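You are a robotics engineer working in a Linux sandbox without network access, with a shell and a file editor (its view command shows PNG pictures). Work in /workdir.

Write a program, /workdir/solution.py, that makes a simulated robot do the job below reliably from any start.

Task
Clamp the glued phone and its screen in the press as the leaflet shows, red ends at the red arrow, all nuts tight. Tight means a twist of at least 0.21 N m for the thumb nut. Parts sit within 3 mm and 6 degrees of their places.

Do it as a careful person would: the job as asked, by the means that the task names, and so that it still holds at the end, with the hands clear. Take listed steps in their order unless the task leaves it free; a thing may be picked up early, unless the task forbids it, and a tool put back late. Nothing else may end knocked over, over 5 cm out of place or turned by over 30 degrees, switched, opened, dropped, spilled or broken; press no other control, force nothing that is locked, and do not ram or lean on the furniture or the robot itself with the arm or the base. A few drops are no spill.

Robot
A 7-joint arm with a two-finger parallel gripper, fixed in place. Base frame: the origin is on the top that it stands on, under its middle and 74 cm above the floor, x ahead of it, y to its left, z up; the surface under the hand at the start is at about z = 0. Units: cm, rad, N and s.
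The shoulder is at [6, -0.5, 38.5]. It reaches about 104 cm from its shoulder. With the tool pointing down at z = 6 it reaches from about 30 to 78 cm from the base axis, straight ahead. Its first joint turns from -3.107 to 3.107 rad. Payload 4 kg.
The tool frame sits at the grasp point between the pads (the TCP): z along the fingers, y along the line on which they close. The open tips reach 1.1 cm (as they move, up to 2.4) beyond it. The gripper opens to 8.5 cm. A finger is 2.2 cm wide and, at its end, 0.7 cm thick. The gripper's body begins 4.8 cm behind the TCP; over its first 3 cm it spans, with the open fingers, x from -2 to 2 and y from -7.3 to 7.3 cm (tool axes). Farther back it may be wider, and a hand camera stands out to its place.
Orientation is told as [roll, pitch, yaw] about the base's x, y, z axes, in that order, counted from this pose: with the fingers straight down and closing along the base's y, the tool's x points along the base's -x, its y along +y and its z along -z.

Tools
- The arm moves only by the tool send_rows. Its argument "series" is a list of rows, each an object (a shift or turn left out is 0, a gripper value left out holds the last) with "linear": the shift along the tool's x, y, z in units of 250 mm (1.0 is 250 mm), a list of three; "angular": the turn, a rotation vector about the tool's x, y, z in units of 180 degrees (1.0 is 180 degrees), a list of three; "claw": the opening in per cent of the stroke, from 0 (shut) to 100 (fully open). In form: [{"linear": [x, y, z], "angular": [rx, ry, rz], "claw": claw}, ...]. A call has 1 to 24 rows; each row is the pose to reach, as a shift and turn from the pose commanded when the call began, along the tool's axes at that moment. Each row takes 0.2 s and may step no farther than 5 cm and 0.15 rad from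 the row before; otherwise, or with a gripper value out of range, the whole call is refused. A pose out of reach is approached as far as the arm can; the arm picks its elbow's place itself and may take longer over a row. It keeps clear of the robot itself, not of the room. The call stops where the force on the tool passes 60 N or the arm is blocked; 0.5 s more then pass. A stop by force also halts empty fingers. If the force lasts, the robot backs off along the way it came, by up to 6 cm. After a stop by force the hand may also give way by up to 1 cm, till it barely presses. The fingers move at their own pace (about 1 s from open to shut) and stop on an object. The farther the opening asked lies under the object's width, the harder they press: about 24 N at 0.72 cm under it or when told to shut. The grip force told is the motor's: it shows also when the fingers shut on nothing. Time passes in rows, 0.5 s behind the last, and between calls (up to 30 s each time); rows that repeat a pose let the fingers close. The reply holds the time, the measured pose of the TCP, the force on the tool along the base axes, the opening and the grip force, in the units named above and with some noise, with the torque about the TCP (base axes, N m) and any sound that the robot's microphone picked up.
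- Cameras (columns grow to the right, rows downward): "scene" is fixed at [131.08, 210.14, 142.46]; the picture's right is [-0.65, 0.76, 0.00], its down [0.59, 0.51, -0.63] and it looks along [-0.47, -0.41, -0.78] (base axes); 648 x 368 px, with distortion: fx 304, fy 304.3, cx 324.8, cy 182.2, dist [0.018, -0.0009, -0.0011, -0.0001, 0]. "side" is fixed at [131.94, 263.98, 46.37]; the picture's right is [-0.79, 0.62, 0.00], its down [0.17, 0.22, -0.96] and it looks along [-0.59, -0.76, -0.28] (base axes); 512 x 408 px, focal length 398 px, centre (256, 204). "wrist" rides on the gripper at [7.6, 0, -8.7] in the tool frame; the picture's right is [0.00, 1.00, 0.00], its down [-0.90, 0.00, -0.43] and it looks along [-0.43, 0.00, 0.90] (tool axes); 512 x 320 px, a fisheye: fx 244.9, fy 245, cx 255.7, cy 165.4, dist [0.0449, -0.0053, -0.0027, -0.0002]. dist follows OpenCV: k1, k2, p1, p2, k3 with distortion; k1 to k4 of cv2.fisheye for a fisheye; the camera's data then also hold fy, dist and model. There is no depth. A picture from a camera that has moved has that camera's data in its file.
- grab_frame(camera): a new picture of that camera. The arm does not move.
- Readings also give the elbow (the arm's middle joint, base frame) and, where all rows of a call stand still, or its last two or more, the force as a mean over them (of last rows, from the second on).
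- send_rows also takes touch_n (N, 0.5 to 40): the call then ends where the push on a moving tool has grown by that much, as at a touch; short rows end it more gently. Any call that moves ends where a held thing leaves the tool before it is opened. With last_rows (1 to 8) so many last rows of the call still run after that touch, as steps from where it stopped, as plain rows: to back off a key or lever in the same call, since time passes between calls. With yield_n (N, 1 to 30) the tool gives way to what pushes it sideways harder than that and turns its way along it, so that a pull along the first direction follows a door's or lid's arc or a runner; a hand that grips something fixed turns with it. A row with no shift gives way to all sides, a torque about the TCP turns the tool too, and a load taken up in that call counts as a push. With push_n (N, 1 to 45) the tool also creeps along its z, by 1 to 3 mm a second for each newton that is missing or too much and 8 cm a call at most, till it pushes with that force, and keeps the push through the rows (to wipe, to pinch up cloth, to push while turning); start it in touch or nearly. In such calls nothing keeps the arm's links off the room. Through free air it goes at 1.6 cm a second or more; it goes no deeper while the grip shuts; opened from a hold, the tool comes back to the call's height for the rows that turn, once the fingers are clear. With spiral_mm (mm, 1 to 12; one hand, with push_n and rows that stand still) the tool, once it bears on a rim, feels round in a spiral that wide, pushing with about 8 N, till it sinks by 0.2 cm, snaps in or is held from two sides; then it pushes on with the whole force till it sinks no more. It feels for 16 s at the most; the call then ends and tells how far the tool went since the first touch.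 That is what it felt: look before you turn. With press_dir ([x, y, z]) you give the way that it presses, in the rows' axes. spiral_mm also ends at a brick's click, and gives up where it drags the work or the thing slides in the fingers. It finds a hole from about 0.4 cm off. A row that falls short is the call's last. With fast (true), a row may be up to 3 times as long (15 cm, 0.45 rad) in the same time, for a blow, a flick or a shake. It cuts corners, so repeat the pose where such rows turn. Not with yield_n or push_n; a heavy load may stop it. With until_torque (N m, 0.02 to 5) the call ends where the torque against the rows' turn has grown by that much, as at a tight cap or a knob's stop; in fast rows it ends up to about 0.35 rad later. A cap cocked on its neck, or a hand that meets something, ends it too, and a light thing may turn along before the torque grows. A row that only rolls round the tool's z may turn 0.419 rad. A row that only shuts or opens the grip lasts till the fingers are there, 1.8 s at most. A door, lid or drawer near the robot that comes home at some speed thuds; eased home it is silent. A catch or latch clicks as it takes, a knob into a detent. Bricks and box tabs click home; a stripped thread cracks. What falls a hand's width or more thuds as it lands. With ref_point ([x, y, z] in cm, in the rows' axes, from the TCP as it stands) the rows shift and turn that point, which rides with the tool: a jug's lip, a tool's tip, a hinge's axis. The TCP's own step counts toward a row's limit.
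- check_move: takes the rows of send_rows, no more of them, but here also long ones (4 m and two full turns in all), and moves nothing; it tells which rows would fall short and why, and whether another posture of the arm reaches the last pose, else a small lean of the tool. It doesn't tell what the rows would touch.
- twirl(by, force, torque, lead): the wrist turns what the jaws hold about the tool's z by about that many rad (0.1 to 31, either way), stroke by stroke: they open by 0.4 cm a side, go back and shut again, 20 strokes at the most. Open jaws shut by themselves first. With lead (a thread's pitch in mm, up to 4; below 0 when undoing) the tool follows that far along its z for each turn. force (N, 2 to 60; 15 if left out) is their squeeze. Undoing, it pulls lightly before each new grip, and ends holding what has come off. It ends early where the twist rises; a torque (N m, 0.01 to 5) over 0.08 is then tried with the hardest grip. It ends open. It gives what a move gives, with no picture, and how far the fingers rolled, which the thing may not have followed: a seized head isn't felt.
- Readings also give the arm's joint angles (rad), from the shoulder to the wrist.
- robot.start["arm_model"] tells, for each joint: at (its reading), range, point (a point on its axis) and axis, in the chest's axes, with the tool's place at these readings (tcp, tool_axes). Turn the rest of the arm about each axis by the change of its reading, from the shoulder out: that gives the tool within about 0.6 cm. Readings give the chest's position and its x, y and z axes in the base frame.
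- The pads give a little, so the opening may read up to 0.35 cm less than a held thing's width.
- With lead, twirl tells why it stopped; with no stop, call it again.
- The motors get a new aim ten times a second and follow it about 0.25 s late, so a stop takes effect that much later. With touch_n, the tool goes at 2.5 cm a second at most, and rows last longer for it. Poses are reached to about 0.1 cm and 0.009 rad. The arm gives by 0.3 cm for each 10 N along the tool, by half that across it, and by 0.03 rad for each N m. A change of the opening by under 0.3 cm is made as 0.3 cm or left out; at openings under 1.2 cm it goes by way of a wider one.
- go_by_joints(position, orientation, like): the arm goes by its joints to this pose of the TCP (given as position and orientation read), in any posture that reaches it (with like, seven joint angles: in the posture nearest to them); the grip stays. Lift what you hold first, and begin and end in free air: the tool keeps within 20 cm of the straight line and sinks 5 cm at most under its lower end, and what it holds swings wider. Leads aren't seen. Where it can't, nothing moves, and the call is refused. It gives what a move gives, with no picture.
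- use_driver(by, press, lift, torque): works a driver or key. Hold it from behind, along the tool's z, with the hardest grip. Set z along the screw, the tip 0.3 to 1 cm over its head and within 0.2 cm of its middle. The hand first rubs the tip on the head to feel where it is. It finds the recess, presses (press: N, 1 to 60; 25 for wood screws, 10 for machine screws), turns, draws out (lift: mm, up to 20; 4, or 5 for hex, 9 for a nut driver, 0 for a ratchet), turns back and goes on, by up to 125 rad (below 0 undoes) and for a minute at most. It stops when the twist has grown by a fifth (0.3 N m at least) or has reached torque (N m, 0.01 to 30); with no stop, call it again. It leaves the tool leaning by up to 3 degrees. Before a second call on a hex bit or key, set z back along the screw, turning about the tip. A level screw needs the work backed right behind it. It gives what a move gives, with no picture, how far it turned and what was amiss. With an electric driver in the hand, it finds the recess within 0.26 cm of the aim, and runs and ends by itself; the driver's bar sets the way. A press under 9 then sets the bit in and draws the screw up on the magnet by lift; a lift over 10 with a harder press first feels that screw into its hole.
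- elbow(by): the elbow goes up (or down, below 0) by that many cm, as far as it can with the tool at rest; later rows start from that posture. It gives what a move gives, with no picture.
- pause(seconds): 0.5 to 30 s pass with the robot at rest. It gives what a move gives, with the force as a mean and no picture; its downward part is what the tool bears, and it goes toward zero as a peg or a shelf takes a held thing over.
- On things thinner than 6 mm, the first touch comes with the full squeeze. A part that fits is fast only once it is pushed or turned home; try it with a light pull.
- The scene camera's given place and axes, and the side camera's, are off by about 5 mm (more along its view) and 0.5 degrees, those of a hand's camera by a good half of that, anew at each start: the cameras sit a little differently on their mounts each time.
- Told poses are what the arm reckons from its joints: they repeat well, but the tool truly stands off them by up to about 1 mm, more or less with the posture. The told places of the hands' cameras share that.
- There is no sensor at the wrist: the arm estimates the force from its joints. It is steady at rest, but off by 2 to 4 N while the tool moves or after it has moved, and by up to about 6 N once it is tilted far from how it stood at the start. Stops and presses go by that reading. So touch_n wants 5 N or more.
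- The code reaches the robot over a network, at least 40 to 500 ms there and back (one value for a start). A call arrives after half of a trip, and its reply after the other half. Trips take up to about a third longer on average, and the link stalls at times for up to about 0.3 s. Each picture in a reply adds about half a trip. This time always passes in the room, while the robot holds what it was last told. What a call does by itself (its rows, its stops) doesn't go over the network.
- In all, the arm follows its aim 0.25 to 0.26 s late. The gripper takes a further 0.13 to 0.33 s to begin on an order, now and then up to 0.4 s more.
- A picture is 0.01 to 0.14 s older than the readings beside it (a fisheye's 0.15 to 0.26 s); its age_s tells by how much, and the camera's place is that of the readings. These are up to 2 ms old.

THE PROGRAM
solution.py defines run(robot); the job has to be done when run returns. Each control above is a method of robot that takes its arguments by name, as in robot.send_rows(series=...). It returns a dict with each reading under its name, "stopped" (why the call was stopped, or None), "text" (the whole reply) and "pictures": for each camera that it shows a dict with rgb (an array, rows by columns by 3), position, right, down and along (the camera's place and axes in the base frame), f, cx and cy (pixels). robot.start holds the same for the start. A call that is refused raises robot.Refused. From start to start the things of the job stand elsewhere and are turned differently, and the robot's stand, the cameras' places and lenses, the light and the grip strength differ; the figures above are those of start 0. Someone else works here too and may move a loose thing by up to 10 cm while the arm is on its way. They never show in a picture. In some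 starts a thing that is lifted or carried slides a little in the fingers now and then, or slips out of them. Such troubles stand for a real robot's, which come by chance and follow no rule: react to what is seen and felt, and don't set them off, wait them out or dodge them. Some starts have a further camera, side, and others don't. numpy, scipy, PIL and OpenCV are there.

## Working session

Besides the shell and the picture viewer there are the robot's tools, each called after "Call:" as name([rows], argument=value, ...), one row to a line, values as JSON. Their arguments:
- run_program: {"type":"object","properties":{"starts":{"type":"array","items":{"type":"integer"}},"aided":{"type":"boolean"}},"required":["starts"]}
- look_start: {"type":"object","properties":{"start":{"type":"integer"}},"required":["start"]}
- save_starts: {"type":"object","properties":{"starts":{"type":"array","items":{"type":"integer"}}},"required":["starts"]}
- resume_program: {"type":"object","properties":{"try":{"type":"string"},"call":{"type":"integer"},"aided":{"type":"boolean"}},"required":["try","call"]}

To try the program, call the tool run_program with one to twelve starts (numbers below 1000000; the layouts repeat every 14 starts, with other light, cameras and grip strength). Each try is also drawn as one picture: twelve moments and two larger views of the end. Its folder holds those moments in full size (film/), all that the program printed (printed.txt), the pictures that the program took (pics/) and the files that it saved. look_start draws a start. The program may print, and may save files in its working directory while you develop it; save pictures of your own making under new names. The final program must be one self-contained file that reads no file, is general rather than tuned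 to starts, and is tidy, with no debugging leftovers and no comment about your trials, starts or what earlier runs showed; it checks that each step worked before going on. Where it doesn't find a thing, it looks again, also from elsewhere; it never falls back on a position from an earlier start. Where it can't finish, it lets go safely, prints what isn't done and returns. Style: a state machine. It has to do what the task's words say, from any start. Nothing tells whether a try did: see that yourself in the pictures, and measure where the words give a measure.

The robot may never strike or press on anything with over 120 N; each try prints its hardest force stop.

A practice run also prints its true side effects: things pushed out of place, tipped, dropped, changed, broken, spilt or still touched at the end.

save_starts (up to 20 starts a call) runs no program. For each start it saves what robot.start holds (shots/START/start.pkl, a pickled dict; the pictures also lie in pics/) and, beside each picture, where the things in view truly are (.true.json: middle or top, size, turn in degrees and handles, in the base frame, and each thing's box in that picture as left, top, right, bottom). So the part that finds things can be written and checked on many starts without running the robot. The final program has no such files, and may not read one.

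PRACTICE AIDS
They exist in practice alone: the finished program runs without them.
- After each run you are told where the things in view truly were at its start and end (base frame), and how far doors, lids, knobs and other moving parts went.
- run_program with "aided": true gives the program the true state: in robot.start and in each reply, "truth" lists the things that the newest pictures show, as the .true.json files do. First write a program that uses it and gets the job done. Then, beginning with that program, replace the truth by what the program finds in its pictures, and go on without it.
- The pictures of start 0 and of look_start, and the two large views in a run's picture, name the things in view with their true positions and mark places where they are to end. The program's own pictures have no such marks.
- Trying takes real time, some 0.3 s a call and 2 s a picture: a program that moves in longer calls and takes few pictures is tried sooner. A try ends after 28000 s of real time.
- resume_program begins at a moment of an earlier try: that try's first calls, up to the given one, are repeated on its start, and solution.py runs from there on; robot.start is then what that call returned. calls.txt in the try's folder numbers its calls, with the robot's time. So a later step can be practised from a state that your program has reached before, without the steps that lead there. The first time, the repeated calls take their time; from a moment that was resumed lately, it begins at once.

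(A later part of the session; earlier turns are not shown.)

```bash
cd /workdir && cat dev/src/40_camera.py dev/src/45_fit.py dev/src/50_room.py
```

```text
# ---------------------------------------------------------------------------- the wrist camera

TABLE_COLOUR = np.array([1.22, 1.0, 0.75])


def ramp(values, zero, one):
    return np.clip((values - zero) / (one - zero), 0, 1)


def told_place(picture):
    axes = np.stack([picture['right'], picture['down'], picture['along']], 1)
    return shift(picture['position']) @ turn(Rotation.from_matrix(axes).as_rotvec())


class Camera:
    """The fisheye lens, its place on the hand and its colour balance."""

    def __init__(self, picture, tool):
        self.focal = np.array([picture['f'], picture['fy']])
        self.centre = np.array([picture['cx'], picture['cy']])
        self.bend = np.r_[picture['dist'][::-1], 1]
        self.size = np.array(picture['rgb'].shape[1::-1])
        self.mount = invert(tool) @ told_place(picture)
        self.correction = np.eye(4)
        self.gain = TABLE_COLOUR / (185, 148, 105)
        self.masks = {}

    def pixels(self, points):
        """Where points in the camera's own frame show."""
        off = np.maximum(norm(points[..., :2]), 1e-9)
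        angle = np.minimum(np.arctan2(off, points[..., 2]), 1.6)
        return points[..., :2] * (angle * np.polyval(self.bend, angle ** 2) / off)[..., None] * self.focal + self.centre

    @cached_property
    def rays(self):
        """Where the pixels of a picture of half the size look, in the camera's own frame."""
        flat = (grid(*(np.arange(0.5, size, 2) for size in self.size[::-1]))[:, ::-1] - self.centre) / self.focal
        angles = np.linspace(0, 1.5, 100)
        angle = np.interp(norm(flat), angles * np.polyval(self.bend, angles ** 2), angles)
        return np.c_[unit(flat) * np.sin(angle)[:, None], np.cos(angle)]

    def mask(self, opening):
        """1 where the picture shows the room, 0 on the fingers and outside the lens's circle."""
        key = round(opening, 1), self.correction.tobytes()
        if key not in self.masks:
            circle = cv2.circle(np.zeros(self.size[::-1], np.uint8), self.centre.astype(int).tolist(), int(1.1 * self.focal[0]), 1, -1)
            hand = finger_solids(opening) + [PALM[0].moved(shift([-0.4, 0, -0.1]))]
            self.masks[key] = self.uncovered(hand) * cv2.erode(circle, np.ones((9, 9)), borderValue=0)
        return self.masks[key]

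    def uncovered(self, solids):
        """1 where the picture is clear of these solids, which ride with the tool."""
        eye = self.mount @ self.correction
        hidden = np.any([solid.hides(eye[:3, 3], apply(eye, 50 * self.rays)) for solid in solids], axis=0)
        mask = cv2.resize(np.float32(~hidden).reshape(self.size[1] // 2, -1), self.size.tolist(), interpolation=cv2.INTER_NEAREST)
        return cv2.erode(mask, np.ones((7, 7)))

    def balance(self, views):
        """Scales the colours so that the table's wood gets its known colour."""
        colours = np.vstack([view.rgb[view.mask > 0][::7] for view in views]).astype(float)
        red, green, blue = colours.T
        warmth = (red - blue) / (red + blue + 1)
        wood = colours[(warmth > 0.19) & (warmth < 0.42) & (np.abs(2 * green - red - blue) < 0.4 * (red - blue)) & (red > 60)]
        if len(wood) > 500:
            unclipped = wood[wood[:, 0] < 250]
            tint = np.median(unclipped / unclipped[:, 1:2], 0)
            self.gain = TABLE_COLOUR / (tint * np.median(wood[:, 1]))


def sample(image, pixels):
    """The image's values at pixel positions of any shape, 0 outside."""
    flat = pixels.reshape(-1, 2).astype(np.float32)
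    padded = np.resize(flat, (-(-len(flat) // 1024), 1024, 2))
    values = cv2.remap(image, padded, None, cv2.INTER_LINEAR)
    return values.reshape((-1,) + image.shape[2:])[:len(flat)].reshape(pixels.shape[:-1] + image.shape[2:])


class View:
    """One picture, with the place that it was taken from."""

    def __init__(self, camera, picture, tool, opening):
        self.camera, self.tool, self.opening = camera, tool, opening
        self.rgb, self.told = picture['rgb'], told_place(picture)
        self.mask = camera.mask(opening)

    @property
    def eye(self):
        return self.told @ self.camera.correction

    def without(self, load):
        """The same picture with what the hand holds left out."""
        view = copy.copy(self)
        view.mask = self.mask * self.camera.uncovered(load)
        return view

    def pixels(self, points):
        eye = self.eye
        return self.camera.pixels((points - eye[:3, 3]) @ eye[:3, :3])

    def shows(self, points, blockers=()):
        seen = sample(self.mask, self.pixels(points)) > 0.99
        for solid in blockers:
            seen &= ~solid.hides(self.eye[:3, 3], points)
        return seen

    @cached_property
    def colours(self):
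        return cv2.GaussianBlur(self.rgb.astype(np.float32), (0, 0), 0.6) * self.camera.gain.astype(np.float32)

    @cached_property
    def shades(self):
        """How well each pixel fits each named colour, from 0 to 1."""
        red, green, blue = np.moveaxis(self.colours + 0.03, -1, 0)
        u, v = np.log(red / green), np.log(green / blue)
        neutral = ramp(np.abs(u), 0.14, 0.08) * ramp(np.abs(v), 0.2, 0.13)
        return {
            'wood': ramp(np.abs(u - 0.2), 0.22, 0.12) * ramp(v, 0.12, 0.19) * ramp(v, 0.55, 0.4),
            'blue': ramp(v, -0.32, -0.44),
            'navy': ramp(v, -0.03, -0.1),
            'red': ramp(u, 0.38, 0.6) * ramp(v, 0.5, 0.35),
            'green': ramp(u, -0.3, -0.55) * ramp(v, 0.1, 0.25),
            'brass': ramp(v - u, 0.17, 0.35) * ramp(u, -0.2, -0.1),
            'pale': neutral * ramp(green, 0.5, 0.7),
            'dark': ramp(green, 0.62, 0.42),
        }


# ---------------------------------------------------------------------------- measuring by outlines

BLUER, REDDER, PALER, DARKER = (-1, 0, 1), (1, -1, 0), (0, 0, 1), (0, -0.6, 0)
PEG_BLUE, BUSH_RED, PAD_GREEN = (-1, 0, 0.42), (0.46, -1, 0), (-1, 0.38, 0)  # each is blind to its part's own shading
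GLARE = 0.4  # by so many pixels an outline may show too wide or too narrow all round


@dataclass
class Outline:
    """Points whose convex hull shows as an edge. The tint tells inside from outside; without it, any change does."""
    points: np.ndarray
    tint: tuple = None

    @classmethod
    def around(cls, tint, *solids):
        return cls(np.vstack([solid.skin() for solid in solids]), tint)

    def moved(self, pose):
        return Outline(apply(pose, self.points), self.tint)

    def trace(self, eye):
        """Points along the edge as it shows from the eye, some three pixels apart."""
        rays = self.points - eye
        ahead = unit(rays.mean(0))
        across = unit(np.cross(ahead, np.eye(3)[np.abs(ahead).argmin()]))
        flat = rays @ np.c_[across, np.cross(ahead, across)] / np.maximum(rays @ ahead, 0.1)[:, None]
        hull = cv2.convexHull(flat.astype(np.float32), returnPoints=False).ravel()
        loop = rays[np.r_[hull, hull[0]]]
        along = np.r_[0, np.cumsum(norm(np.diff(unit(loop), axis=0)))]
        places = np.linspace(0, along[-1], int(np.clip(along[-1] / 0.012, 10, 120)), endpoint=False)
        return [eye + np.stack([np.interp(places + nudge, along, axis) for axis in loop.T], 1) for nudge in (1e-4, 1e-3)]


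def find_edges(view, pose, outlines, blockers, reach):
    """Rows of: a point on an outline, its normal, the pixel where the edge is, how clear it is, which outline."""
    eye, rows = view.eye[:3, 3], []
    for index, outline in enumerate(outlines):
        placed = outline.moved(pose)
        points, ahead = placed.trace(eye)
        pixels = view.pixels(points)
        normals = unit(view.pixels(ahead) - pixels)[:, ::-1] * (1, -1)
        normals *= np.sign((normals * (pixels - pixels.mean(0))).sum())
        span = max(reach * view.camera.focal[0] / norm(points - eye).mean(), 1.5)
        offsets = np.arange(-round(2 * span) - 3, round(2 * span) + 4) / 2
        lines = pixels[:, None] + offsets[:, None] * normals[:, None]
        colours = sample(view.colours, lines)
        steps = colours[:, :-4] - colours[:, 4:]
        steps = norm(steps) / 1.5 if outline.tint is None else steps @ outline.tint
        steps *= sample(view.mask, lines[:, 2:-2]) > 0.99
        peaks = (steps[:, 1:-1] >= steps[:, :-2]) & (steps[:, 1:-1] > steps[:, 2:])
        best = (peaks * steps[:, 1:-1].clip(0, 0.35) / (1 + (offsets[3:-3] / span) ** 2)).argmax(1)
        before, peak, after = (steps[np.arange(len(best)), best + k] for k in range(3))
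        offset = offsets[best + 3] + np.clip(0.25 * (after - before) / np.maximum(2 * peak - before - after, 1e-6), -0.3, 0.3)
        clear = ramp(peak, 0.04, 0.14) * peaks[np.arange(len(best)), best]
        found = np.c_[apply(invert(pose), points), normals, pixels + offset[:, None] * normals, clear, np.full(len(clear), index)]
        rows.append(found[view.shows(points, blockers)])
    return np.vstack(rows)


def twist(values):
    return shift(values[:3]) @ turn(values[3:])


def fit(outlines, pose, views, slack, blockers=(), reach=0.6, frame=None, camera_slack=(0,) * 6):
    """Lays the outlines on the pictures' edges; returns the pose and the share of the edges that bear it out.

    The slack tells how far the pose may be off, along and about the axes of the frame. With camera_slack,
    the camera's place on the hand is measured as well.
    """
    frame = shift(pose[:3, 3]) if frame is None else frame
    camera, scales = views[0].camera, np.r_[slack, camera_slack]
    local, correction, values = invert(frame) @ pose, camera.correction, np.zeros(12)

    def settle(values):
        camera.correction = correction @ twist(values[6:] * scales[6:])
        return frame @ twist(values[:6] * scales[:6]) @ local

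    def misses(values):
        placed = settle(values)
        return np.concatenate([((view.pixels(apply(placed, rows[:, :3])) - rows[:, 5:7]) * rows[:, 3:5]).sum(1)
                               for view, rows in zip(views, edges)])

    for span in (reach, reach, reach / 2, reach / 4, 0.1, 0.05):
        edges = [find_edges(view, settle(values), outlines, blockers, span) for view in views]
        (clear, owner), miss = np.vstack(edges)[:, 7:].T, misses(values)
        if clear.sum() < 6:
            settle(0 * values)
            return pose, 0.0
        slopes = np.stack([(misses(values + 1e-3 * step) - miss) * 1e3 if scale else 0 * miss
                           for step, scale in zip(np.eye(12), scales)], 1)
        slopes = np.c_[slopes, GLARE * (owner[:, None] == np.arange(len(outlines)))]
        unknowns = np.r_[values, np.zeros(len(outlines))]
        for _ in range(5):
            spread = max(0.5, 1.5 * np.median(np.abs(miss[clear > 0])))
            weights = clear / (1 + (miss / spread) ** 2) ** 2 / (1 + spread ** 2)
            change = -np.linalg.solve(slopes.T * weights @ slopes + np.eye(len(unknowns)), slopes.T @ (weights * miss) + unknowns)
            unknowns, miss = unknowns + change, miss + slopes @ change
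        values = unknowns[:12]
    return settle(values), float((clear * (np.abs(miss) < 1)).sum() / max(len(clear), 12))


# ---------------------------------------------------------------------------- the room

FLOOR = Solid.span((-300, 300), (-300, 300), (-50, 0))
CEILING = Solid.span((-300, 300), (-300, 300), (94, 150))
TALLEST = 28


def warmth(colours):
    return (colours[..., 0] - colours[..., 2]) / (colours[..., 0] + colours[..., 2] + 0.02)


def find_table(views):
    """The table's top, from the wood's colour and its straight edges."""
    axis = np.arange(-130, 150)
    points = grid(axis, axis, [0])
    total, colours = np.zeros(len(points)), np.zeros((len(points), 3))
    for view in views:
        distance = norm(points - view.eye[:3, 3])
        weight = view.shows(points, STAND) * (distance < 135) / distance ** 2
        total += weight
        colours += weight[:, None] * sample(view.colours, view.pixels(points))
    colours = cv2.GaussianBlur((colours / (total[:, None] + 1e-12)).reshape(len(axis), -1, 3), (0, 0), 0.7)
    warm, seen = warmth(colours), cv2.erode((total > 0).astype(np.uint8).reshape(len(axis), -1), np.ones((7, 7)))
    wood = cv2.morphologyEx(((warm > 0.195) & (warm < 0.36) & (colours[..., 1] > 0.4)).astype(np.uint8), cv2.MORPH_OPEN, np.ones((4, 4)))
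    count, labels, stats, _ = cv2.connectedComponentsWithStats(cv2.dilate(wood, np.ones((13, 13))))
    if count < 2:
        raise Trouble('the table is not to be seen')
    top = labels == 1 + stats[1:, cv2.CC_STAT_AREA].argmax()
    slopes = np.stack(np.gradient(np.clip(warm, 0.08, 0.22)), -1)[top & (seen > 0)]
    places = points[(top & (seen > 0)).ravel(), :2]

    def straightness(yaw):
        normals = about(Z, yaw)[:2, :2].T
        return sum((np.bincount((places @ n + 300).astype(int), slopes @ n) ** 2).sum() for n in normals)

    yaw = max(np.radians(np.arange(0.25, 90, 0.5)), key=straightness)
    low, high = np.percentile(apply(about(Z, -yaw), points[(top & (wood > 0)).ravel()]), (0.2, 99.8), axis=0)
    return Solid(about(Z, yaw) @ shift((low + high) / 2), tuple((high - low) / 2))


def find_walls(table, views):
    """A wall is taken to stand at each edge of the table beyond which the brownish floor does not show."""
    walls = []
    for side in range(4):
        frame, edge, length = table.pose @ about(Z, side * math.pi / 2), table.half[side % 2], table.half[1 - side % 2]
        beyond = apply(frame, grid(edge + np.arange(4, 14, 2), np.arange(-length, length, 2), [0]))
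        seen = np.concatenate([warmth(sample(view.colours, view.pixels(beyond)))[view.shows(beyond, STAND)] for view in views])
        if len(seen) < 100 or (seen > 0.07).mean() < 0.3:
            walls.append(Solid.span((edge - 2, 300), (-300, 300), (-50, 150)).moved(frame))
    return walls
```

```bash
cd /workdir && cat dev/src/55_things.py 
```

```text
# ---------------------------------------------------------------------------- the things

def patch(x, y):
    return grid(*(np.arange(low, high + 0.01, 0.4) for low, high in (x, y)))


def ring(radius):
    return radius * about(Z, np.arange(12) * math.pi / 6)[:, :2, 0]


def border(x, y):
    return np.r_[patch((-x, x), (y, y)), patch((-x, x), (-y, -y)), patch((x, x), (-y, y)), patch((-x, -x), (-y, y))]


def slab(length, width, z, rounding=0.0):
    x, y = length / 2 - rounding, width / 2 - rounding
    return Solid.span((-x, x), (-y, y), z, rounding)


def disc(diameter, z, x=0.0, y=0.0):
    return Solid.rod(x, y, z, diameter / 2)


@dataclass(eq=False)
class Kind:
    """A kind of thing, in a frame at the middle of its underside. Red ends point along -x."""
    name: str
    body: list
    outlines: list
    pattern: list  # colours, or with '-' their absence, that show from above at these places
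    pattern_height: float
    looks_alike: int = 1  # in so many positions of a full turn; 0 for round things
    count: int = 1
    width: float = 0.0  # between the fingers
    tip_height: float = 0.0  # of the finger tips over the underside

    @property
    def is_round(self):
        return self.looks_alike == 0

    @property
    def middle(self):
        return self.body[0].pose[:3, 3]

    @property
    def opaque(self):
        return self.body[1:] if self is PLATE else self.body


HOLES = [(-6.99, 0), (6.99, 0), (-4, -3.73), (4, 3.73), (-4, 3.73), (4, -3.73)]
POSTS = [(-9, -4.5), (9, 4.5), (-9, 4.5), (9, -4.5)]
BASE_TOP, POST_TOP = 1.4, 8.2

BASE = Kind(
    'base', [slab(21, 12.4, (0, BASE_TOP))] + [disc(0.8, (BASE_TOP, POST_TOP), *post) for post in POSTS],
    [Outline.around(PALER, slab(21, 12.4, (BASE_TOP,) * 2)),
     Outline(np.array([(-9.9, 0, BASE_TOP), (-8.1, 1.45, BASE_TOP), (-8.1, -1.45, BASE_TOP)]), REDDER)]
    + [Outline.around(DARKER, disc(0.85, (BASE_TOP,) * 2, *hole)) for hole in HOLES],
    [('pale', border(9.6, 5.2)), ('red', patch((-9.4, -8.2), (-0.8, 0.8))), ('-pale', border(11.8, 7.4))], BASE_TOP)
PEG = Kind(
    'peg', [disc(1.4, (1, 3.3)), disc(0.8, (0, 3.8))],
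    [Outline.around(PEG_BLUE, disc(1.4, (1, 3.2)), disc(0.8, (3.8, 3.8)))],
    [('blue', ring(0.3)), ('-blue', ring(2.6))], 2.2,
    looks_alike=0, count=6, width=1.4, tip_height=1.6)
PAD = Kind(
    'pad', [slab(12.3, 5.8, (0, 1))],
    [Outline.around(PAD_GREEN, slab(12.3, 5.8, (0, 1), 0.8))],
    [('green', border(5.2, 2)), ('-green', border(7.2, 4))], 1.5,
    looks_alike=2, count=2, width=5.8, tip_height=0.2)
PHONE = Kind(
    'phone', [slab(12.38, 5.86, (0, 0.7))],
    [Outline.around(DARKER, slab(11.62, 5.04, (0.7, 0.7), 0.55)),
     Outline.around(REDDER, Solid.span((-5.81, -4), (-2.45, 2.45), (0.6, 0.6))),
     Outline.around((0.3, 0.3, 0), Solid.span((-3.16, 4.73), (-2.42, 1.01), (0.6, 0.6)))],
    [('red', patch((-5.2, -4.8), (-1.6, 1.6))), ('pale', patch((-2, 3.6), (-1.6, 0))), ('dark', patch((-3.6, 5.2), (1.8, 1.8)))], 1.5,
    width=5.86, tip_height=0.12)
SCREEN = Kind(
    'screen', [slab(12.38, 5.86, (0, 0.25))],
    [Outline.around(DARKER, slab(12.38, 5.86, (0, 0.25), 0.8)),
     Outline.around(REDDER, Solid.span((-5.88, -4.52), (-1.67, 1.67), (0.25, 0.25)))],
    [('red', patch((-5.4, -5), (-1.2, 1.2))), ('navy', patch((-3.2, 0), (-2, 2))), ('navy', patch((0.4, 5.2), (-2, 2)))], 1.3,
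    width=5.86, tip_height=-0.06)
PLATE = Kind(
    'plate', [slab(20.6, 11.6, (0, 1)), disc(3.2, (1, 3.8))],
    [Outline.around(BLUER, slab(20.6, 11.6, (0, 1))), Outline.around(DARKER, disc(3.2, (2, 3.8)))],
    [('pale', border(9.2, 4.8)), ('dark', ring(0.5)), ('-pale', border(11.6, 7))], 1.5,
    looks_alike=2, width=3.2, tip_height=1.7)
BUSH = Kind(
    'bush', [disc(2, (0, 1.4))],
    [Outline.around(BUSH_RED, disc(2, (0, 1.4)))],
    [('red', ring(0.6)), ('-red', ring(2))], 1.0,
    looks_alike=0, count=4, width=2.0, tip_height=0.3)
NUT = Kind(
    'nut', [disc(3, (0, 1.5))],
    [Outline.around(None, disc(2.98, (1.5, 1.5))), Outline.around(DARKER, disc(0.85, (1.5, 1.5)))],
    [('brass', ring(1)), ('-brass', ring(2.6))], 1.3,
    looks_alike=0, count=4, width=3.0, tip_height=0.3)
CARTON = Kind(
    'carton', [slab(20, 13, (0, 9))],
    [Outline.around(PALER, slab(20, 13, (9, 9)))],
    [('pale', patch((-8.8, -3.2), (-5.2, 5.2))), ('pale', patch((3.2, 8.8), (-5.2, 5.2))), ('brass', patch((-0.4, 0.4), (-5.6, 5.6)))], 9,
    looks_alike=2)
RACK = Kind(
    'rack', [slab(11.8, 7.3, (0, 1.5))],
    [Outline.around(PALER, slab(11.8, 7.3, (1.5, 1.5)))],
    [('pale', border(5.2, 2.8)), ('wood', border(7.2, 4.8))], 1.5,
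    looks_alike=2)
RISERS = [Solid.span(sorted((2 * x, 13.4 * x)), sorted((2 * y, 7 * y)), (0.6, 1.2)) for x in (-1, 1) for y in (-1, 1)]
TRAY = Kind(
    'tray', [slab(29.4, 16.4, (0, 0.6))] + RISERS,
    [Outline.around(BLUER, slab(29.4, 16.4, (0, 0.6)))],
    [('-wood', border(13.6, 7.2)), ('navy', border(11, 4.4)), ('wood', border(16, 9.6))], 0.6,
    looks_alike=2)
BOARD = shift([0, -9.6, 0.45]) @ about(X, math.pi / 3)
LEAFLET = Kind(
    'leaflet', [Solid.span((-21, 21), (0, 30), (-0.5, 0)).moved(BOARD), Solid.span((-21, 21), (-9.6, 9.6), (0, 1))],
    [Outline.around(BLUER, Solid.span((-21, 21), (0, 29.7), (0, 0)).moved(BOARD))],
    [('pale', patch((x - 6, x + 6), (-8.8, -2))) for x in (-13, 0, 13)] + [('wood', patch((-20, 20), (-13, -10.6)))]
    + [('wood', patch((x - 1.2, x + 1.2), (-12, -8.4))) for x in (-23.2, 23.2)], 1.0)


FLATS = (PAD, PHONE, SCREEN)
FIXTURES = (LEAFLET, CARTON, BASE, TRAY, RACK)
PARTS = (PLATE, PAD, PHONE, SCREEN, NUT, BUSH, PEG)
SPINS = np.arange(24) * math.pi / 12
PEG_END_FOR_END = shift(4.72 * Z) @ about(X, math.pi)


@dataclass(eq=False)
class Thing:
    kind: Kind
    pose: np.ndarray

    @property
    def solids(self):
        return [solid.moved(self.pose) for solid in self.kind.body]

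    @property
    def middle(self):
        return apply(self.pose, [self.kind.middle])[0]

    @property
    def is_lying(self):
        return self.kind.is_round and tilt_of(self.pose) > 0.8

    @property
    def underside(self):
        return self.middle[2] - (self.kind.width / 2 if self.is_lying else self.kind.middle[2])

    @property
    def slack(self):
        """How far a rough pose may be off, in the base's axes."""
        if self.is_lying:
            return 1, 1, 0.3, 0.05, 0.05, 0.3
        if self.kind in FLATS + (PLATE,):
            return 1, 1, 0.8, 0.15, 0.15, 0.1
        return 1, 1, 0.05 if self.underside < 0.3 else 0.3, 0, 0, 0.1

    def has_colour(self, colour, point):
        """Whether the thing shows that colour at about that point, seen from above."""
        local = apply(invert(self.pose), [point])[0] if not self.is_lying else point - self.middle
        return any(name == colour and norm(marks - local[:2]).min() < 0.9 for name, marks in self.kind.pattern)

    def measured(self, views, blockers, reach):
        """The thing as the pictures show it, and how well they bear that out."""
        def fitted(thing):
            pose, support = fit(self.kind.outlines, thing.pose, views, self.slack, blockers, reach, shift(thing.middle))
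            return Thing(self.kind, pose), support

        results = [fitted(self)]
        if self.kind is PEG and self.is_lying:
            results.append(fitted(Thing(PEG, results[0][0].pose @ PEG_END_FOR_END)))
        return max(results, key=lambda result: result[1])

    def resting(self, beneath):
        """The pose in which a flat thing would come to rest here, on what is beneath it."""
        stance = level(*self.pose[:2, 3], 0, yaw_of(self.pose))
        spots = grid(*(np.linspace(0.1 - half, half - 0.1, 41) for half in self.kind.body[0].half[:2]), [1])
        slope_x, slope_y, height = linprog(Z, -spots, -ground(apply(stance, spots), beneath), bounds=(None, None)).x
        return stance @ shift(height * Z) @ turn([slope_y, -slope_x, 0])

    def on_table(self):
        return Thing(self.kind, shift(-self.underside * Z) @ self.pose)

    def towed(self, spot, pull):
        """The poses that a flat thing passes through when that spot on it is drawn along; the rest trails behind."""
        poses, step, spread = [self.pose], pull / 8, norm(self.kind.body[0].extent) ** 2 / 3
        for _ in range(8):
            point = apply(poses[-1], [spot])[0]
            lever = (point - poses[-1][:3, 3]) * (1, 1, 0)
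            swing = about(Z, np.cross(lever, step)[2] / (lever @ lever + spread))
            poses.append(shift(point + step) @ swing @ shift(-point) @ poses[-1])
        return np.array(poses)

    def lies_at(self, pose):
        """Whether the thing lies as it would in that pose."""
        off = self.middle - Thing(self.kind, pose).middle
        turns = rotation_of(invert(alike(self.kind, pose)) @ self.pose) * (1, 1, not self.kind.is_round)
        return norm(off[:2]) < 0.27 and abs(off[2]) < 0.35 and norm(turns).min() < 0.07

    def toppled(self, yaw):
        """A round thing that stands here, laid on its side with its top pointing that way."""
        x, y, floor = self.pose[:3, 3]
        return Thing(self.kind, level(x, y, floor + self.kind.width / 2, yaw) @ about(Y, math.pi / 2) @ shift(-self.kind.middle))


def alike(kind, poses):
    """All the poses in which the kind lies as it does in those given."""
    variants = about(Z, SPINS if kind.is_round else np.arange(kind.looks_alike) * math.pi)
    if kind in (BUSH, NUT):
        variants = np.r_[variants, variants @ shift(2 * kind.middle) @ about(X, math.pi)]
    return (np.reshape(poses, (-1, 1, 4, 4)) @ variants).reshape(-1, 4, 4)


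def solids_of(things):
    return [solid for thing in things for solid in thing.solids]


def ground(points, things):
    """The height of the broad things that lie at the points, 0 on the bare table."""
    heights = np.zeros(len(points))
    for solid in solids_of(things):
        if solid.extent[:2].min() > 2 and tilt_of(solid.pose) < 0.3:
            column = Solid(level(*solid.pose[:3, 3], yaw_of(solid.pose)), (*solid.half[:2], 100), solid.radius)
            heights = np.maximum(heights, (column.distance(points) < 0) * (solid.pose[2, 3] + solid.half[2]))
    return heights


def spot(kind, views, area, blockers, beneath=()):
    """Things at the rough poses where the kind's pattern shows in the area, with its score, the likeliest first."""
    cell = 0.4
    axes = [np.arange(-half, half, cell) for half in area.half[:2]]
    places = apply(area.pose, grid(*axes, [0])) * (1, 1, 0)
    places[:, 2] = ground(places, beneath)
    points = places + kind.pattern_height * Z
    maps, total = {name.strip('-'): 0 for name, _ in kind.pattern}, 1e-9
    for view in views:
        rays = view.eye[:3, 3] - points
        weight, pixels = view.shows(points, blockers) * rays[:, 2].clip(0) / norm(rays) ** 3, view.pixels(points)
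        maps = {name: values + weight * sample(view.shades[name], pixels) for name, values in maps.items()}
        total += weight
    maps = {name: (values / total).reshape(len(axes[0]), -1).astype(np.float32) for name, values in maps.items()}
    yaws = np.arange(0, 2 * math.pi / kind.looks_alike, 0.09) if kind.looks_alike else [0.0]
    best, best_yaw = np.zeros((2, len(axes[0]), len(axes[1])), np.float32)
    for yaw in yaws:
        score = 1
        for name, marks in kind.pattern:
            cells = np.round(marks @ about(Z, yaw)[:2, :2].T / cell).astype(int)
            radius = np.abs(cells).max()
            kernel = np.zeros((2 * radius + 1,) * 2, np.float32)
            np.add.at(kernel, tuple((cells + radius).T), 1 / len(cells))
            share = cv2.filter2D(maps[name.strip('-')], -1, kernel)
            score = score * (1 - share if name[0] == '-' else share)
        best_yaw[score > best], best = yaw, np.maximum(best, score)
    peaks = np.flatnonzero((best > 0.08) & (best >= cv2.dilate(best, np.ones((5, 5)))))
    return [(Thing(kind, level(*places[peak], yaw_of(area.pose) + best_yaw.flat[peak])), best.flat[peak])
            for peak in sorted(peaks, key=lambda peak: -best.flat[peak])]


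def locate(kind, views, area, blockers, others, fallen=False):
    """The things of a kind that the pictures show in the area, apart from the others, the surest first.

    Fallen things may lie on their side and on top of the others.
    """
    def is_other(rough):
        if not fallen:
            return kind.is_round and ground(rough.middle[None], others)[0] > 0
        return kind.is_round and any(other.has_colour(kind.pattern[0][0], rough.middle) for other in others)

    candidates = []
    roughs = [(rough, score) for rough, score in spot(kind, views, area, blockers, others * fallen) if not is_other(rough)]
    for rough, score in roughs[:2 * kind.count + 3]:
        near = sorted(views, key=lambda view: norm(view.eye[:3, 3] - rough.middle) + 200 * ~view.shows(rough.middle, blockers))[:4]
        thing, support = rough.measured(near, blockers, 0.8 if kind.is_round else 1.5)
        if kind.is_round and support < 0.9 and fallen:
            lying, other = max((rough.toppled(yaw).measured(near, blockers, 0.8) for yaw in SPINS[:12:2]), key=lambda pair: pair[1])
            if other > support + 0.1:
                thing, support = lying, other
        if support > (0.5 if kind in PARTS else 0.3):
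            candidates.append((score * support, thing))
    found = [other for other in others if other.kind is kind]
    known = len(found)
    for _, thing in sorted(candidates, key=lambda pair: -pair[0]):
        if all(norm(thing.middle - other.middle) > max(0.9 * kind.width, 1) for other in found):
            found.append(thing)
    return found[known:]
```

```bash
cd /workdir && cat dev/src/60_bench.py dev/src/70_plan.py
```

```text
# ---------------------------------------------------------------------------- what is known of the bench

HEADROOM = 4.3  # the arm travels higher than anything small that may stand about
CAMERA_SLACK = (0.3, 0.3, 0.6, 0.01, 0.01, 0.01)


class Bench:
    """Takes the pictures and keeps what they tell of the room, the loose things and the press."""

    def __init__(self, arm):
        self.arm = arm
        self.camera = Camera(arm.robot.start['pictures']['wrist'], arm.pose)
        self.table, self.walls = None, []
        self.things = []
        self.seated = []  # the parts in the press, posed in the base's frame
        self.held = None  # the part in the hand, posed in the tool's frame
        self.viewpoints = []

    def every(self, *kinds):
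        return [thing for thing in self.things if thing.kind in kinds]

    @property
    def base(self):
        return self.every(BASE)[0]

    @property
    def stack(self):
        return [Thing(part.kind, self.base.pose @ part.pose) for part in self.seated]

    def blockers(self):
        """What may stand in the way of a look."""
        press = self.stack if self.every(BASE) else []
        return STAND + [solid.moved(thing.pose) for thing in self.every(LEAFLET, CARTON) + press for solid in thing.kind.opaque]

    def obstacles(self, without=None):
        return STAND + self.walls + [CEILING] + solids_of([thing for thing in self.things + self.stack if thing is not without])

    def airspace(self):
        floor = HEADROOM if self.every(LEAFLET) else TALLEST
        solids = [solid for solid in self.obstacles() if solid.top > floor]
        return Space(self.arm.kinematics, solids + [FLOOR.moved(shift(Z * floor))], self.arm.opening,
                     self.held.solids if self.held else ())

    def look(self):
        self.arm.rest()
        picture = self.arm.robot.grab_frame(camera='wrist')['pictures']['wrist']
        return View(self.camera, picture, self.arm.pose, self.arm.opening)

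    def look_from(self, tools, costs):
        """Takes a picture from the best of these tool poses, given what each costs besides its posture."""
        space = self.airspace()
        clear = np.isfinite(costs) & (space.hand_gap(tools) > 2)
        order = np.flatnonzero(clear)[np.argsort(costs[clear])][:80]
        if not len(order):
            raise Trouble('there is no free place to look from')
        joints, strain = self.arm.postures(tools[order], space)
        best = np.argmin(strain + costs[order])
        if not np.isfinite(strain[best]):
            raise Trouble('no place to look from is in reach')
        self.arm.travel(joints[best], space)
        return self.look()

    def look_at(self, point, distance, bearing):
        """A picture of the point from about that distance, with the camera on about that side."""
        yaw, pitch, farther = grid(np.arange(-6, 6) * math.pi / 6, (-0.9, -0.6, -0.3, 0, 0.3, 0.6), (1, 1.4, 2)).T
        aim = apply(self.camera.mount, np.multiply.outer(distance * farther, (0, -0.1, 1)))
        tools = shift(point) @ about(Z, bearing + yaw) @ DOWNWARD @ about(Y, pitch) @ shift(-aim)
        eyes = (tools @ self.camera.mount)[:, :3, 3]
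        hidden = np.array([any(solid.hides(eye, point + Z) for solid in self.blockers()) for eye in eyes])
        slant = np.arccos(unit(eyes - point)[:, 2])
        return self.look_from(tools, np.abs(yaw) + 2 * np.maximum(0, slant - 0.45) + 2 * (farther - 1) + 5 * hidden)

    def look_around(self):
        """Three pictures from high up, which tell where the table and the walls are."""
        x, y = self.arm.pose[:2, 3] - self.arm.kinematics.shoulder[:2]
        azimuth = np.clip(math.atan2(y, x), -1, 1)
        x, y = self.arm.kinematics.shoulder[:2] + 42 * np.array([math.cos(azimuth), math.sin(azimuth)])
        views = [self.look_from((level(x, y, 42, azimuth + yaw) @ DOWNWARD)[None], np.zeros(1))
                 for yaw in np.array([2, 0, -2]) * math.copysign(1, self.arm.joints[6])]
        self.camera.balance(views)
        self.measure_room(views)
        return views

    def measure_room(self, views):
        self.table = find_table(views)
        self.walls = find_walls(self.table, views)

    def look_over(self, views, count):
        """These pictures and more, up to the count, until they cover the table."""
        while len(views) < count and (view := self.next_view(views)):
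            views = views + [view]
            if not self.things:
                self.measure_room(views)
        return views

    def next_view(self, views):
        """A picture from where most is to be seen that these views leave out; None if little is left."""
        shoulder = self.arm.kinematics.shoulder * (1, 1, 0)
        cells = grid(np.arange(-100, 120, 6), np.arange(-110, 110, 6), [0])
        cells = cells[(self.table.distance(cells) < 3) & (norm(cells - shoulder) < 110) & (STAND[1].distance(cells) > 1)]
        cells[::3, 2] = 9
        blockers = self.blockers()

        def quality(eye):
            local = apply(invert(eye), cells)
            seen = sample(self.camera.mask(STROKE), self.camera.pixels(local))
            for solid in blockers:
                seen *= ~solid.hides(eye[:3, 3], cells)
            return seen * np.minimum(1, 50 ** 2 * eye[2, 3] / norm(local) ** 3)

        radius, azimuth, yaw, pitch = grid((32, 46, 60, 72), np.arange(-2.1, 2.2, 0.3), np.arange(-2, 2.1), (0, 0.45, -0.45)).T
        tools = shift(shoulder + 34 * Z) @ about(Z, azimuth) @ shift(np.outer(radius, X)) @ about(Z, yaw) @ DOWNWARD @ about(Y, pitch)
        tools = tools[self.table.distance(tools[:, :3, 3] * (1, 1, 0)) < 5]
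        for earlier in self.viewpoints[-12:]:
            tools = tools[apart(tools, earlier) > 8]
        have = sum(quality(view.eye) for view in views) + np.zeros(len(cells))
        gains = np.array([np.minimum(quality(eye), np.maximum(0, 2 - have)) @ np.exp(-have) for eye in tools @ self.camera.mount])
        if gains.max(initial=0) < 8:
            return None
        view = self.look_from(tools, -2.5 * np.log(gains + 1e-3))
        self.viewpoints.append(view.tool)
        return view

    def calibrate(self, views):
        """Finds the base and, from its holes and edges, how the camera sits on the hand."""
        results, before = [], self.camera.correction
        for rough, score in spot(BASE, views, self.table, self.blockers())[:4]:
            self.camera.correction = np.eye(4)
            pose, support = fit(BASE.outlines, rough.pose, views, rough.slack, self.blockers(), 1.5, camera_slack=CAMERA_SLACK)
            results.append((support > 0.7, score, pose, self.camera.correction))
        found, _, pose, correction = max(results, key=lambda result: result[:2], default=(False,) * 4)
        self.camera.correction = correction if found else before
        if not found:
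            raise Trouble('the base is not to be seen')
        self.things = [thing for thing in self.things if thing.kind is not BASE] + [Thing(BASE, pose)]

    def take_stock(self, kinds, views, area, fallen=False):
        """Looks for those things of these kinds that are not yet known."""
        covered = [part for part in self.stack if part.kind in FLATS][:-1]
        for kind in kinds:
            if self.missing(kind):
                others = self.things + [part for part in self.stack if all((part.pose != low.pose).any() for low in covered)]
                self.things += locate(kind, views, area, self.blockers(), others, fallen)[:self.missing(kind)]

    def missing(self, kind):
        return kind.count - sum(thing.kind is kind for thing in self.things + self.seated + [self.held] * bool(self.held))

    def review(self, views, area):
        """Brings what is known of the area up to date: what is gone is forgotten, and what is missing is looked for."""
        views = [self.past_load(view) for view in views]

        def is_in_view(thing):
            return area.distance(thing.middle) < 0 and any(view.shows(thing.middle + Z, self.blockers()) for view in views)

        if is_in_view(self.base) and not self.follow_press(views):
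            self.find_press(views)
        for thing in filter(is_in_view, self.every(TRAY, RACK) + self.every(*PARTS)):
            if not self.follow(thing, views) and thing.kind in PARTS:
                self.things.remove(thing)
        self.take_stock(PARTS, views, area, fallen=True)

    def follow(self, thing, views):
        """Measures a loose thing anew; returns whether the pictures show it about where it was."""
        blockers = self.blockers() + self.base.solids[1:]
        seen, support = thing.measured(views, blockers, 0.9)
        if support < 0.55:
            return False
        thing.pose = seen.pose
        if not thing.kind.is_round:
            beneath = [other for other in self.things + self.stack if other.middle[2] < thing.middle[2]]
            pose, other = fit(thing.kind.outlines, thing.resting(beneath), views, (0.3, 0.3, 0.04, 0.002, 0.002, 0.03), blockers, 0.4)
            if other > support - 0.12:
                thing.pose = pose
        return True

    def past_load(self, view):
        return view.without([solid.moved(self.held.pose) for solid in self.held.kind.opaque]) if self.held else view

    def measure_press(self, pose, views, reach):
        covered = any(part.kind is PLATE for part in self.seated)  # the plate dims what is under it
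        marks = [part.kind.outlines[0].moved(part.pose) for part in self.seated if part.kind in ((BUSH, NUT) if covered else (PEG,))]
        outlines = (BASE.outlines[:1] if covered else BASE.outlines) + marks
        solids = BASE.body + [solid.moved(part.pose) for part in self.seated for solid in part.kind.opaque]
        blockers = STAND + solids_of(self.every(LEAFLET, CARTON)) + [solid.moved(pose) for solid in solids]
        return fit(outlines, pose, views, (reach, reach, 0.05, 0, 0, 0.06 * reach), blockers, reach)

    def follow_press(self, views):
        """Measures the base, with the parts in it, anew; returns whether it is about where it was."""
        pose, support = self.measure_press(self.base.pose, [self.past_load(view) for view in views], 0.5)
        if support > 0.5:
            self.base.pose = pose
        return support > 0.5

    def find_press(self, views):
        """Finds the base again after it has been moved."""
        roughs = spot(BASE, views, self.table, STAND)[:4]
        pose, support = max((self.measure_press(rough.pose, views, 1.5) for rough, _ in roughs),
                            key=lambda pair: pair[1], default=(None, 0))
        if support < 0.5:
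            raise Trouble('the base is not to be seen')
        self.base.pose = pose

    def follow_held(self, view):
        """Measures how the part sits in the fingers; returns whether the picture shows it there."""
        kind = self.held.kind
        pads = view.tool @ shift(Z * (tip_reach(view.opening) - 0.5))
        slack = (0.4, 0.02, 0.4, 0.01, 0.1, 0.1 if kind is PLATE else 0.01)
        squash = np.diag([1, view.opening / kind.width if kind is PAD else 1, 1, 1])
        outlines = [outline.moved(squash) for outline in kind.outlines]
        pose, support = fit(outlines, view.tool @ self.held.pose, [view], slack, reach=0.7, frame=pads)
        if support > 0.5:
            self.held.pose = invert(view.tool) @ pose
        return support > 0.5


# ---------------------------------------------------------------------------- choosing grasps

LEANS = np.radians(np.arange(-60, 61, 12))
SLIGHT_LEANS = np.radians([-8, -6, -4, -2, 2, 4, 6, 8])  # for a nut whose post the upright hand does not reach
LOOK_BACK = 11  # so far before a grasp the hand stops for its first picture
OPEN_BY = (1.9, 0.9)  # so much wider than a part the fingers open: where there is room, and where there is not
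RELEASE_BY = 0.9
PARKING_COST = 10.0
HANDY = 48  # the arm works best this far from its shoulder


def ways_out(tools):
    """Straight ways to a part and away with it: between the hand's axis and the vertical, or bent away from the stand."""
    back = -tools[:, :3, 2]
    places, plate = tools[:, :2, 3], STAND[0].corners()[:, :2]
    away = np.c_[unit(places - np.clip(places, plate.min(0) + 2, plate.max(0) - 2)), np.zeros(len(tools))]
    return LOOK_BACK * unit(np.array([unit(back + Z), back, unit(back + Z) + 0.5 * away, back + 0.5 * away]))


def leaning(opening, leans):
    """Tool poses whose fingers close on the z axis with their lowest corner at z = 0."""
    across = -1.1 * np.clip(leans / 0.8, -1, 1)
    rise = (1.1 - np.abs(across)) * np.abs(np.sin(leans))
    tips = np.outer(across, X) + tip_reach(opening) * Z
    return shift(np.outer(rise, Z)) @ DOWNWARD @ about(Y, leans) @ shift(-tips)


def grasps(thing):
    """Tool poses that grip the thing as it lies, and how awkward each is."""
    kind, stance = thing.kind, thing.pose @ shift(Z * thing.kind.tip_height)
    spins, offsets, leans = SPINS, (0,), np.r_[LEANS, SLIGHT_LEANS] if kind is NUT else LEANS
    if kind in FLATS:
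        spins, offsets, leans = (0, math.pi), (0, -1.5, 1.5, -3, 3, -4.5, 4.5), LEANS[1:-1]
    elif thing.is_lying:
        stance = level(*thing.middle[:2], thing.underside + 0.15, math.atan2(thing.pose[1, 2], thing.pose[0, 2]))
        spins, offsets = (0, math.pi), (0.7, 0, -0.7) if kind is PEG else (0, -0.4, 0.4)
    spin, offset, lean = grid(spins, offsets, leans).T
    tools = stance @ shift(np.outer(offset, X)) @ about(Z, spin) @ leaning(kind.width, lean)
    return tools, 0.6 * np.abs(offset - offsets[0]) + 3 * lean ** 2


@dataclass
class Move:
    """A tool pose to work at, the way from there to where the hand comes from, and the posture at that place."""
    cost: float = np.inf
    tool: np.ndarray = None
    way: np.ndarray = None
    joints: np.ndarray = None
    opening: float = 0.0
    pull: np.ndarray = None  # for drawing a part along

    def __bool__(self):
        return self.tool is not None


def cheapest(moves):
    return min(moves, key=lambda move: move.cost, default=Move())


class Planner:
    """Weighs up the ways to take a part and to set it down."""

    def __init__(self, arm, bench):
        self.arm, self.bench = arm, bench
        self.failed = []  # tool poses at which the work went wrong

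    def rate(self, tools, ways, extra, opening, floor, thing=None):
        """Those of the tool poses that the hand can get to on one of the ways, the cheapest first.

        The finger tips may go down to the floor, and so are not kept off what lies lower. The thing
        is what they go for: it is not in their way, but has to get clear of the stand itself.
        """
        kinematics, spare = self.arm.kinematics, 0.05 if thing else 0.02  # a part that is still to be measured needs leeway
        extra = extra + np.zeros(len(tools))
        for tool in self.failed:
            extra += 4 * (norm(tools[:, :3, 3] - tool[:3, 3]) + 3 * norm(rotation_of(invert(tool) @ tools)) < 1.4)
        space = Space(kinematics, [solid for solid in self.bench.obstacles(thing) if solid.top > floor + 0.3], opening)
        body = np.vstack([solid.corners() for solid in space.hand[4:]])
        lowest = (tools[:, 2, :3] @ body.T).min(1) + tools[:, 2, 3]
        index = np.flatnonzero(np.isfinite(extra) & (lowest > floor + 1.2) & (tools[:, 2, 2] < -0.4))
        if not len(index):
            return []
        joints, costs = self.arm.postures(tools[index], space, spare)
        moves, left = [], np.isfinite(costs)
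        for number, way in enumerate(np.broadcast_to(ways, (len(ways), len(tools), 3))[:, index]):
            chosen = np.flatnonzero(left)
            if not len(chosen):
                break
            shifts = shift(np.multiply.outer((0, 0.12, 0.3, 0.45, 0.65, 1), way[chosen]))
            gap = np.min([space.hand_gap(moved @ tools[index[chosen]], 2.0) for moved in shifts], axis=0)
            if thing and opening:
                gap = np.minimum(gap, STAND[0].distance(apply(shifts, thing.solids[0].skin())).min((0, 2), initial=2.0))
            starts, reached = kinematics.solve(shifts[-1] @ tools[index[chosen]], joints[chosen], 6, spare)
            fine = reached & is_bent(starts) & (gap > 0.2) & (space.arm_gap(starts) > 0.5)
            total = costs[chosen] + extra[index[chosen]] + 2 * np.maximum(0, 1.5 - gap) ** 2 + 0.1 * number
            moves += [Move(total[i], tools[index[chosen[i]]], way[chosen[i]], starts[i], opening) for i in np.flatnonzero(fine)]
            left[chosen[fine & (gap > 1)]] = False
        return sorted(moves, key=lambda move: move.cost)

    def placing(self, held, goals, height, drop, extra=0.0, thing=None):
        """The best way to set the held part down on one of the goals, coming from where its underside is that high.

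        Where the finger tips stand out below the part, it may be let go above the goal by up to the drop.
        """
        kind = held.kind
        tools, floor = goals @ invert(held.pose), Thing(kind, goals[0]).underside
        tips = np.vstack([solid.corners() for solid in finger_solids(kind.width)[:2]])
        lifts = np.clip(floor - 0.1 - (tools[:, 2, :3] @ tips.T).min(1) - tools[:, 2, 3], 0, None)
        extra = extra + 3 * tilt_of(tools) ** 2 + np.where(lifts < drop, 2 * lifts, np.inf)
        ways = np.outer(height - floor - lifts, Z)[None]
        return cheapest(self.rate(shift(np.outer(lifts, Z)) @ tools, ways, extra, kind.width + RELEASE_BY, floor, thing))

    def seating(self, held, seat, thing=None):
        """The best way to bring the held part to its seat. A nut needs a hand that is about upright, to be turned."""
        goals = alike(held.kind, self.bench.base.pose @ seat)
        tilts = tilt_of(goals @ invert(held.pose)) * (held.kind is NUT)
        extra = np.where(tilts < 0.17, 15 * tilts, np.inf)
        return self.placing(held, goals, POST_TOP + 1.6, 1.2 if held.kind is BUSH else 0.3, extra, thing)

    def parking(self, held, seat):
        """The best way to set the held part down on a free spot of the table, from where it can be taken to its seat.

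        A round part that cannot be stood up is laid down with its top toward the robot.
        """
        kind, table = held.kind, self.bench.table
        radius, azimuth = grid(np.arange(34, 67, 2), np.arange(-1.8, 1.8, 0.05)).T
        spots = self.arm.kinematics.shoulder * (1, 1, 0) + radius[:, None] * about(Z, azimuth)[:, :3, 0]
        room = np.min([solid.distance(spots + 0.5 * Z) for solid in self.bench.obstacles()], axis=0)
        edge = (table.extent[:2] - np.abs(apply(invert(table.pose), spots)[:, :2])).min(1)
        room = np.minimum(room, edge - 3) - max(norm(kind.body[0].extent[:2]), 2.5)
        costs = np.where(room > 0.8, 0.04 * norm(spots - self.arm.pose[:3, 3]) + 0.4 * np.maximum(0, 4 - room), np.inf)
        best = Move()
        for _ in range(10):
            index = costs.argmin()
            if costs[index] >= best.cost or best.cost < PARKING_COST:
                break
            standing = Thing(kind, shift(spots[index]))
            choices = [standing.pose @ about(Z, SPINS)]
            if kind.is_round:
                lying = [standing.toppled(azimuth[index] + math.pi + swing).pose for swing in (-0.6, -0.3, 0, 0.3, 0.6)]
                choices = [alike(kind, standing.pose), alike(kind, lying)]
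            move = next(filter(None, (self.placing(held, goals, HEADROOM + 2.2, 2.0, costs[index]) for goals in choices)), Move())
            if move:
                move.cost = move.cost / 3 + min(self.picking(Thing(kind, move.tool @ held.pose).on_table(), seat).cost, 40)
            best = cheapest([best, move])
            costs[norm(spots - spots[index]) < 6] = np.inf
        return best

    def picks(self, thing, without):
        """The ways to grip the thing, the cheapest first."""
        tools, awkward = grasps(thing)
        moves = []
        for spare, extra in zip(OPEN_BY, (0, 1.5)):
            if cheapest(moves).cost > extra:
                moves += self.rate(tools, ways_out(tools), awkward + extra, thing.kind.width + spare, thing.underside, without)
        return sorted(moves, key=lambda move: move.cost)

    def picking(self, thing, seat):
        """The best way to take the thing, counting what it then costs to seat it or, failing that, to park it."""
        best, weighed = Move(), []
        for pick in self.picks(thing, thing):
            held = Thing(thing.kind, invert(pick.tool) @ thing.pose)
            axis = held.pose[:3, 2] if thing.kind.is_round else held.pose[:3]
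            if pick.cost < best.cost and not any(np.allclose(axis, other, atol=0.01) for other in weighed):
                weighed.append(axis)
                if seat is not None:
                    upright = abs(held.pose[2, 2]) if thing.kind in (BUSH, NUT) else -held.pose[2, 2]
                    pick.cost += min(self.seating(held, seat, thing).cost, PARKING_COST + 6 * (upright < 0.55))
                best = cheapest([best, pick])
        return best

    def first_to_pull(self, moves, pull, thing):
        """The first of these moves from which the hand can go on along the pull."""
        for move in moves[:6]:
            along = shift(np.outer((0.33, 0.67, 1), pull)) @ move.tool
            if len(self.rate(along, move.way[None], 0, move.opening, thing.underside, thing)) == 3:
                move.pull = pull
                return move
        return Move()

    def tows(self, thing):
        """Spots on a flat thing and pulls to draw them along by, the most promising first."""
        others = [other for other in self.bench.things + self.bench.stack if other is not thing]
        trays = self.bench.every(TRAY)
        solids = [STAND[1]] + solids_of([other for other in others if other not in trays])
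        body, options = thing.kind.body[0], []
        for along, heading, length in grid((-2.4, 0, 4) if thing.kind is PHONE else (-4.6, 0, 4.6), SPINS[::2], (4.5, 8)):
            spot = np.array([along, -0.7 * (thing.kind is PHONE), body.top])  # on the phone's battery, clear of the glue
            pull = length * about(Z, heading)[:3, 0]
            poses = thing.towed(spot, pull)
            rims = apply(poses[1:], body.skin()[:64]).reshape(-1, 3)
            room = min(min(solid.distance(rims * (1, 1, 0) + Z).min() for solid in solids), 2)
            if room < 0.3 or self.bench.table.distance(rims * (1, 1, 0)).max() > 0.1:
                continue
            climb = (ground(rims, trays) - rims[:, 2]).max()
            on_tray = (ground(apply(poses, [spot])[:, 0], trays) > 0).mean()
            end = Thing(thing.kind, Thing(thing.kind, poses[-1]).resting(trays))
            cost = min(cheapest(self.picks(end, thing)).cost, 15) + 0.2 * abs(self.arm.radius(end.middle) - HANDY) + 0.2 * length
            options.append((cost + 3 * max(climb, 0) + 2 * on_tray - room, spot, pull))
        return [option[1:] for option in sorted(options, key=lambda option: option[0])]

    def towing(self, thing):
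        """The best way to draw a flat thing, with the shut finger tips on top of it, to where it can be taken."""
        spin, lean = grid(SPINS, LEANS).T
        for spot, pull in self.tows(thing):
            tools = shift(apply(thing.pose, [spot])[0]) @ about(Z, spin) @ leaning(0, lean)
            moves = self.rate(tools, ways_out(tools), 3 * lean ** 2, 0, thing.underside, thing)
            if move := self.first_to_pull(moves, pull, thing):
                return move
        return Move()

    def nudging(self, thing):
        """The best way to get the finger tips round a round thing, however it lies, and slide it into the open."""
        floor = thing.underside
        opening = 2 * norm(np.vstack([solid.skin() for solid in thing.solids]) - thing.middle).max() + 0.7
        spin, aside, lean = grid(SPINS, (0, -0.7, 0.7), LEANS[1:-1]).T
        tools = level(*thing.middle[:2], floor + 0.2, 0) @ about(Z, spin) @ shift(np.outer(aside, X)) @ leaning(thing.kind.width, lean)
        moves = self.rate(tools, ways_out(tools), 3 * lean ** 2 + np.abs(aside), opening, floor, thing)
        pulls = 3.5 * about(Z, SPINS)[:, :3, 0]
        solids = [solid for solid in self.bench.obstacles(thing) if solid.top > floor + 0.3]
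        room = np.min([solid.distance(thing.middle + np.multiply.outer((0.4, 1), pulls)) for solid in solids], axis=0).sum(0)
        return next(filter(None, (self.first_to_pull(moves, pull, thing) for pull in pulls[np.argsort(-room)[:8]])), Move())

    def turning(self, nut):
        """The best way to bring the fingers round a nut that sits on its post."""
        spin, lean = grid(SPINS, np.r_[0, SLIGHT_LEANS]).T
        tools = nut.pose @ shift(Z * NUT.tip_height) @ about(Z, spin) @ leaning(NUT.width, lean)
        return cheapest(self.rate(tools, 4 * Z[None], 15 * np.abs(lean), NUT.width + 1.2, POST_TOP))
```

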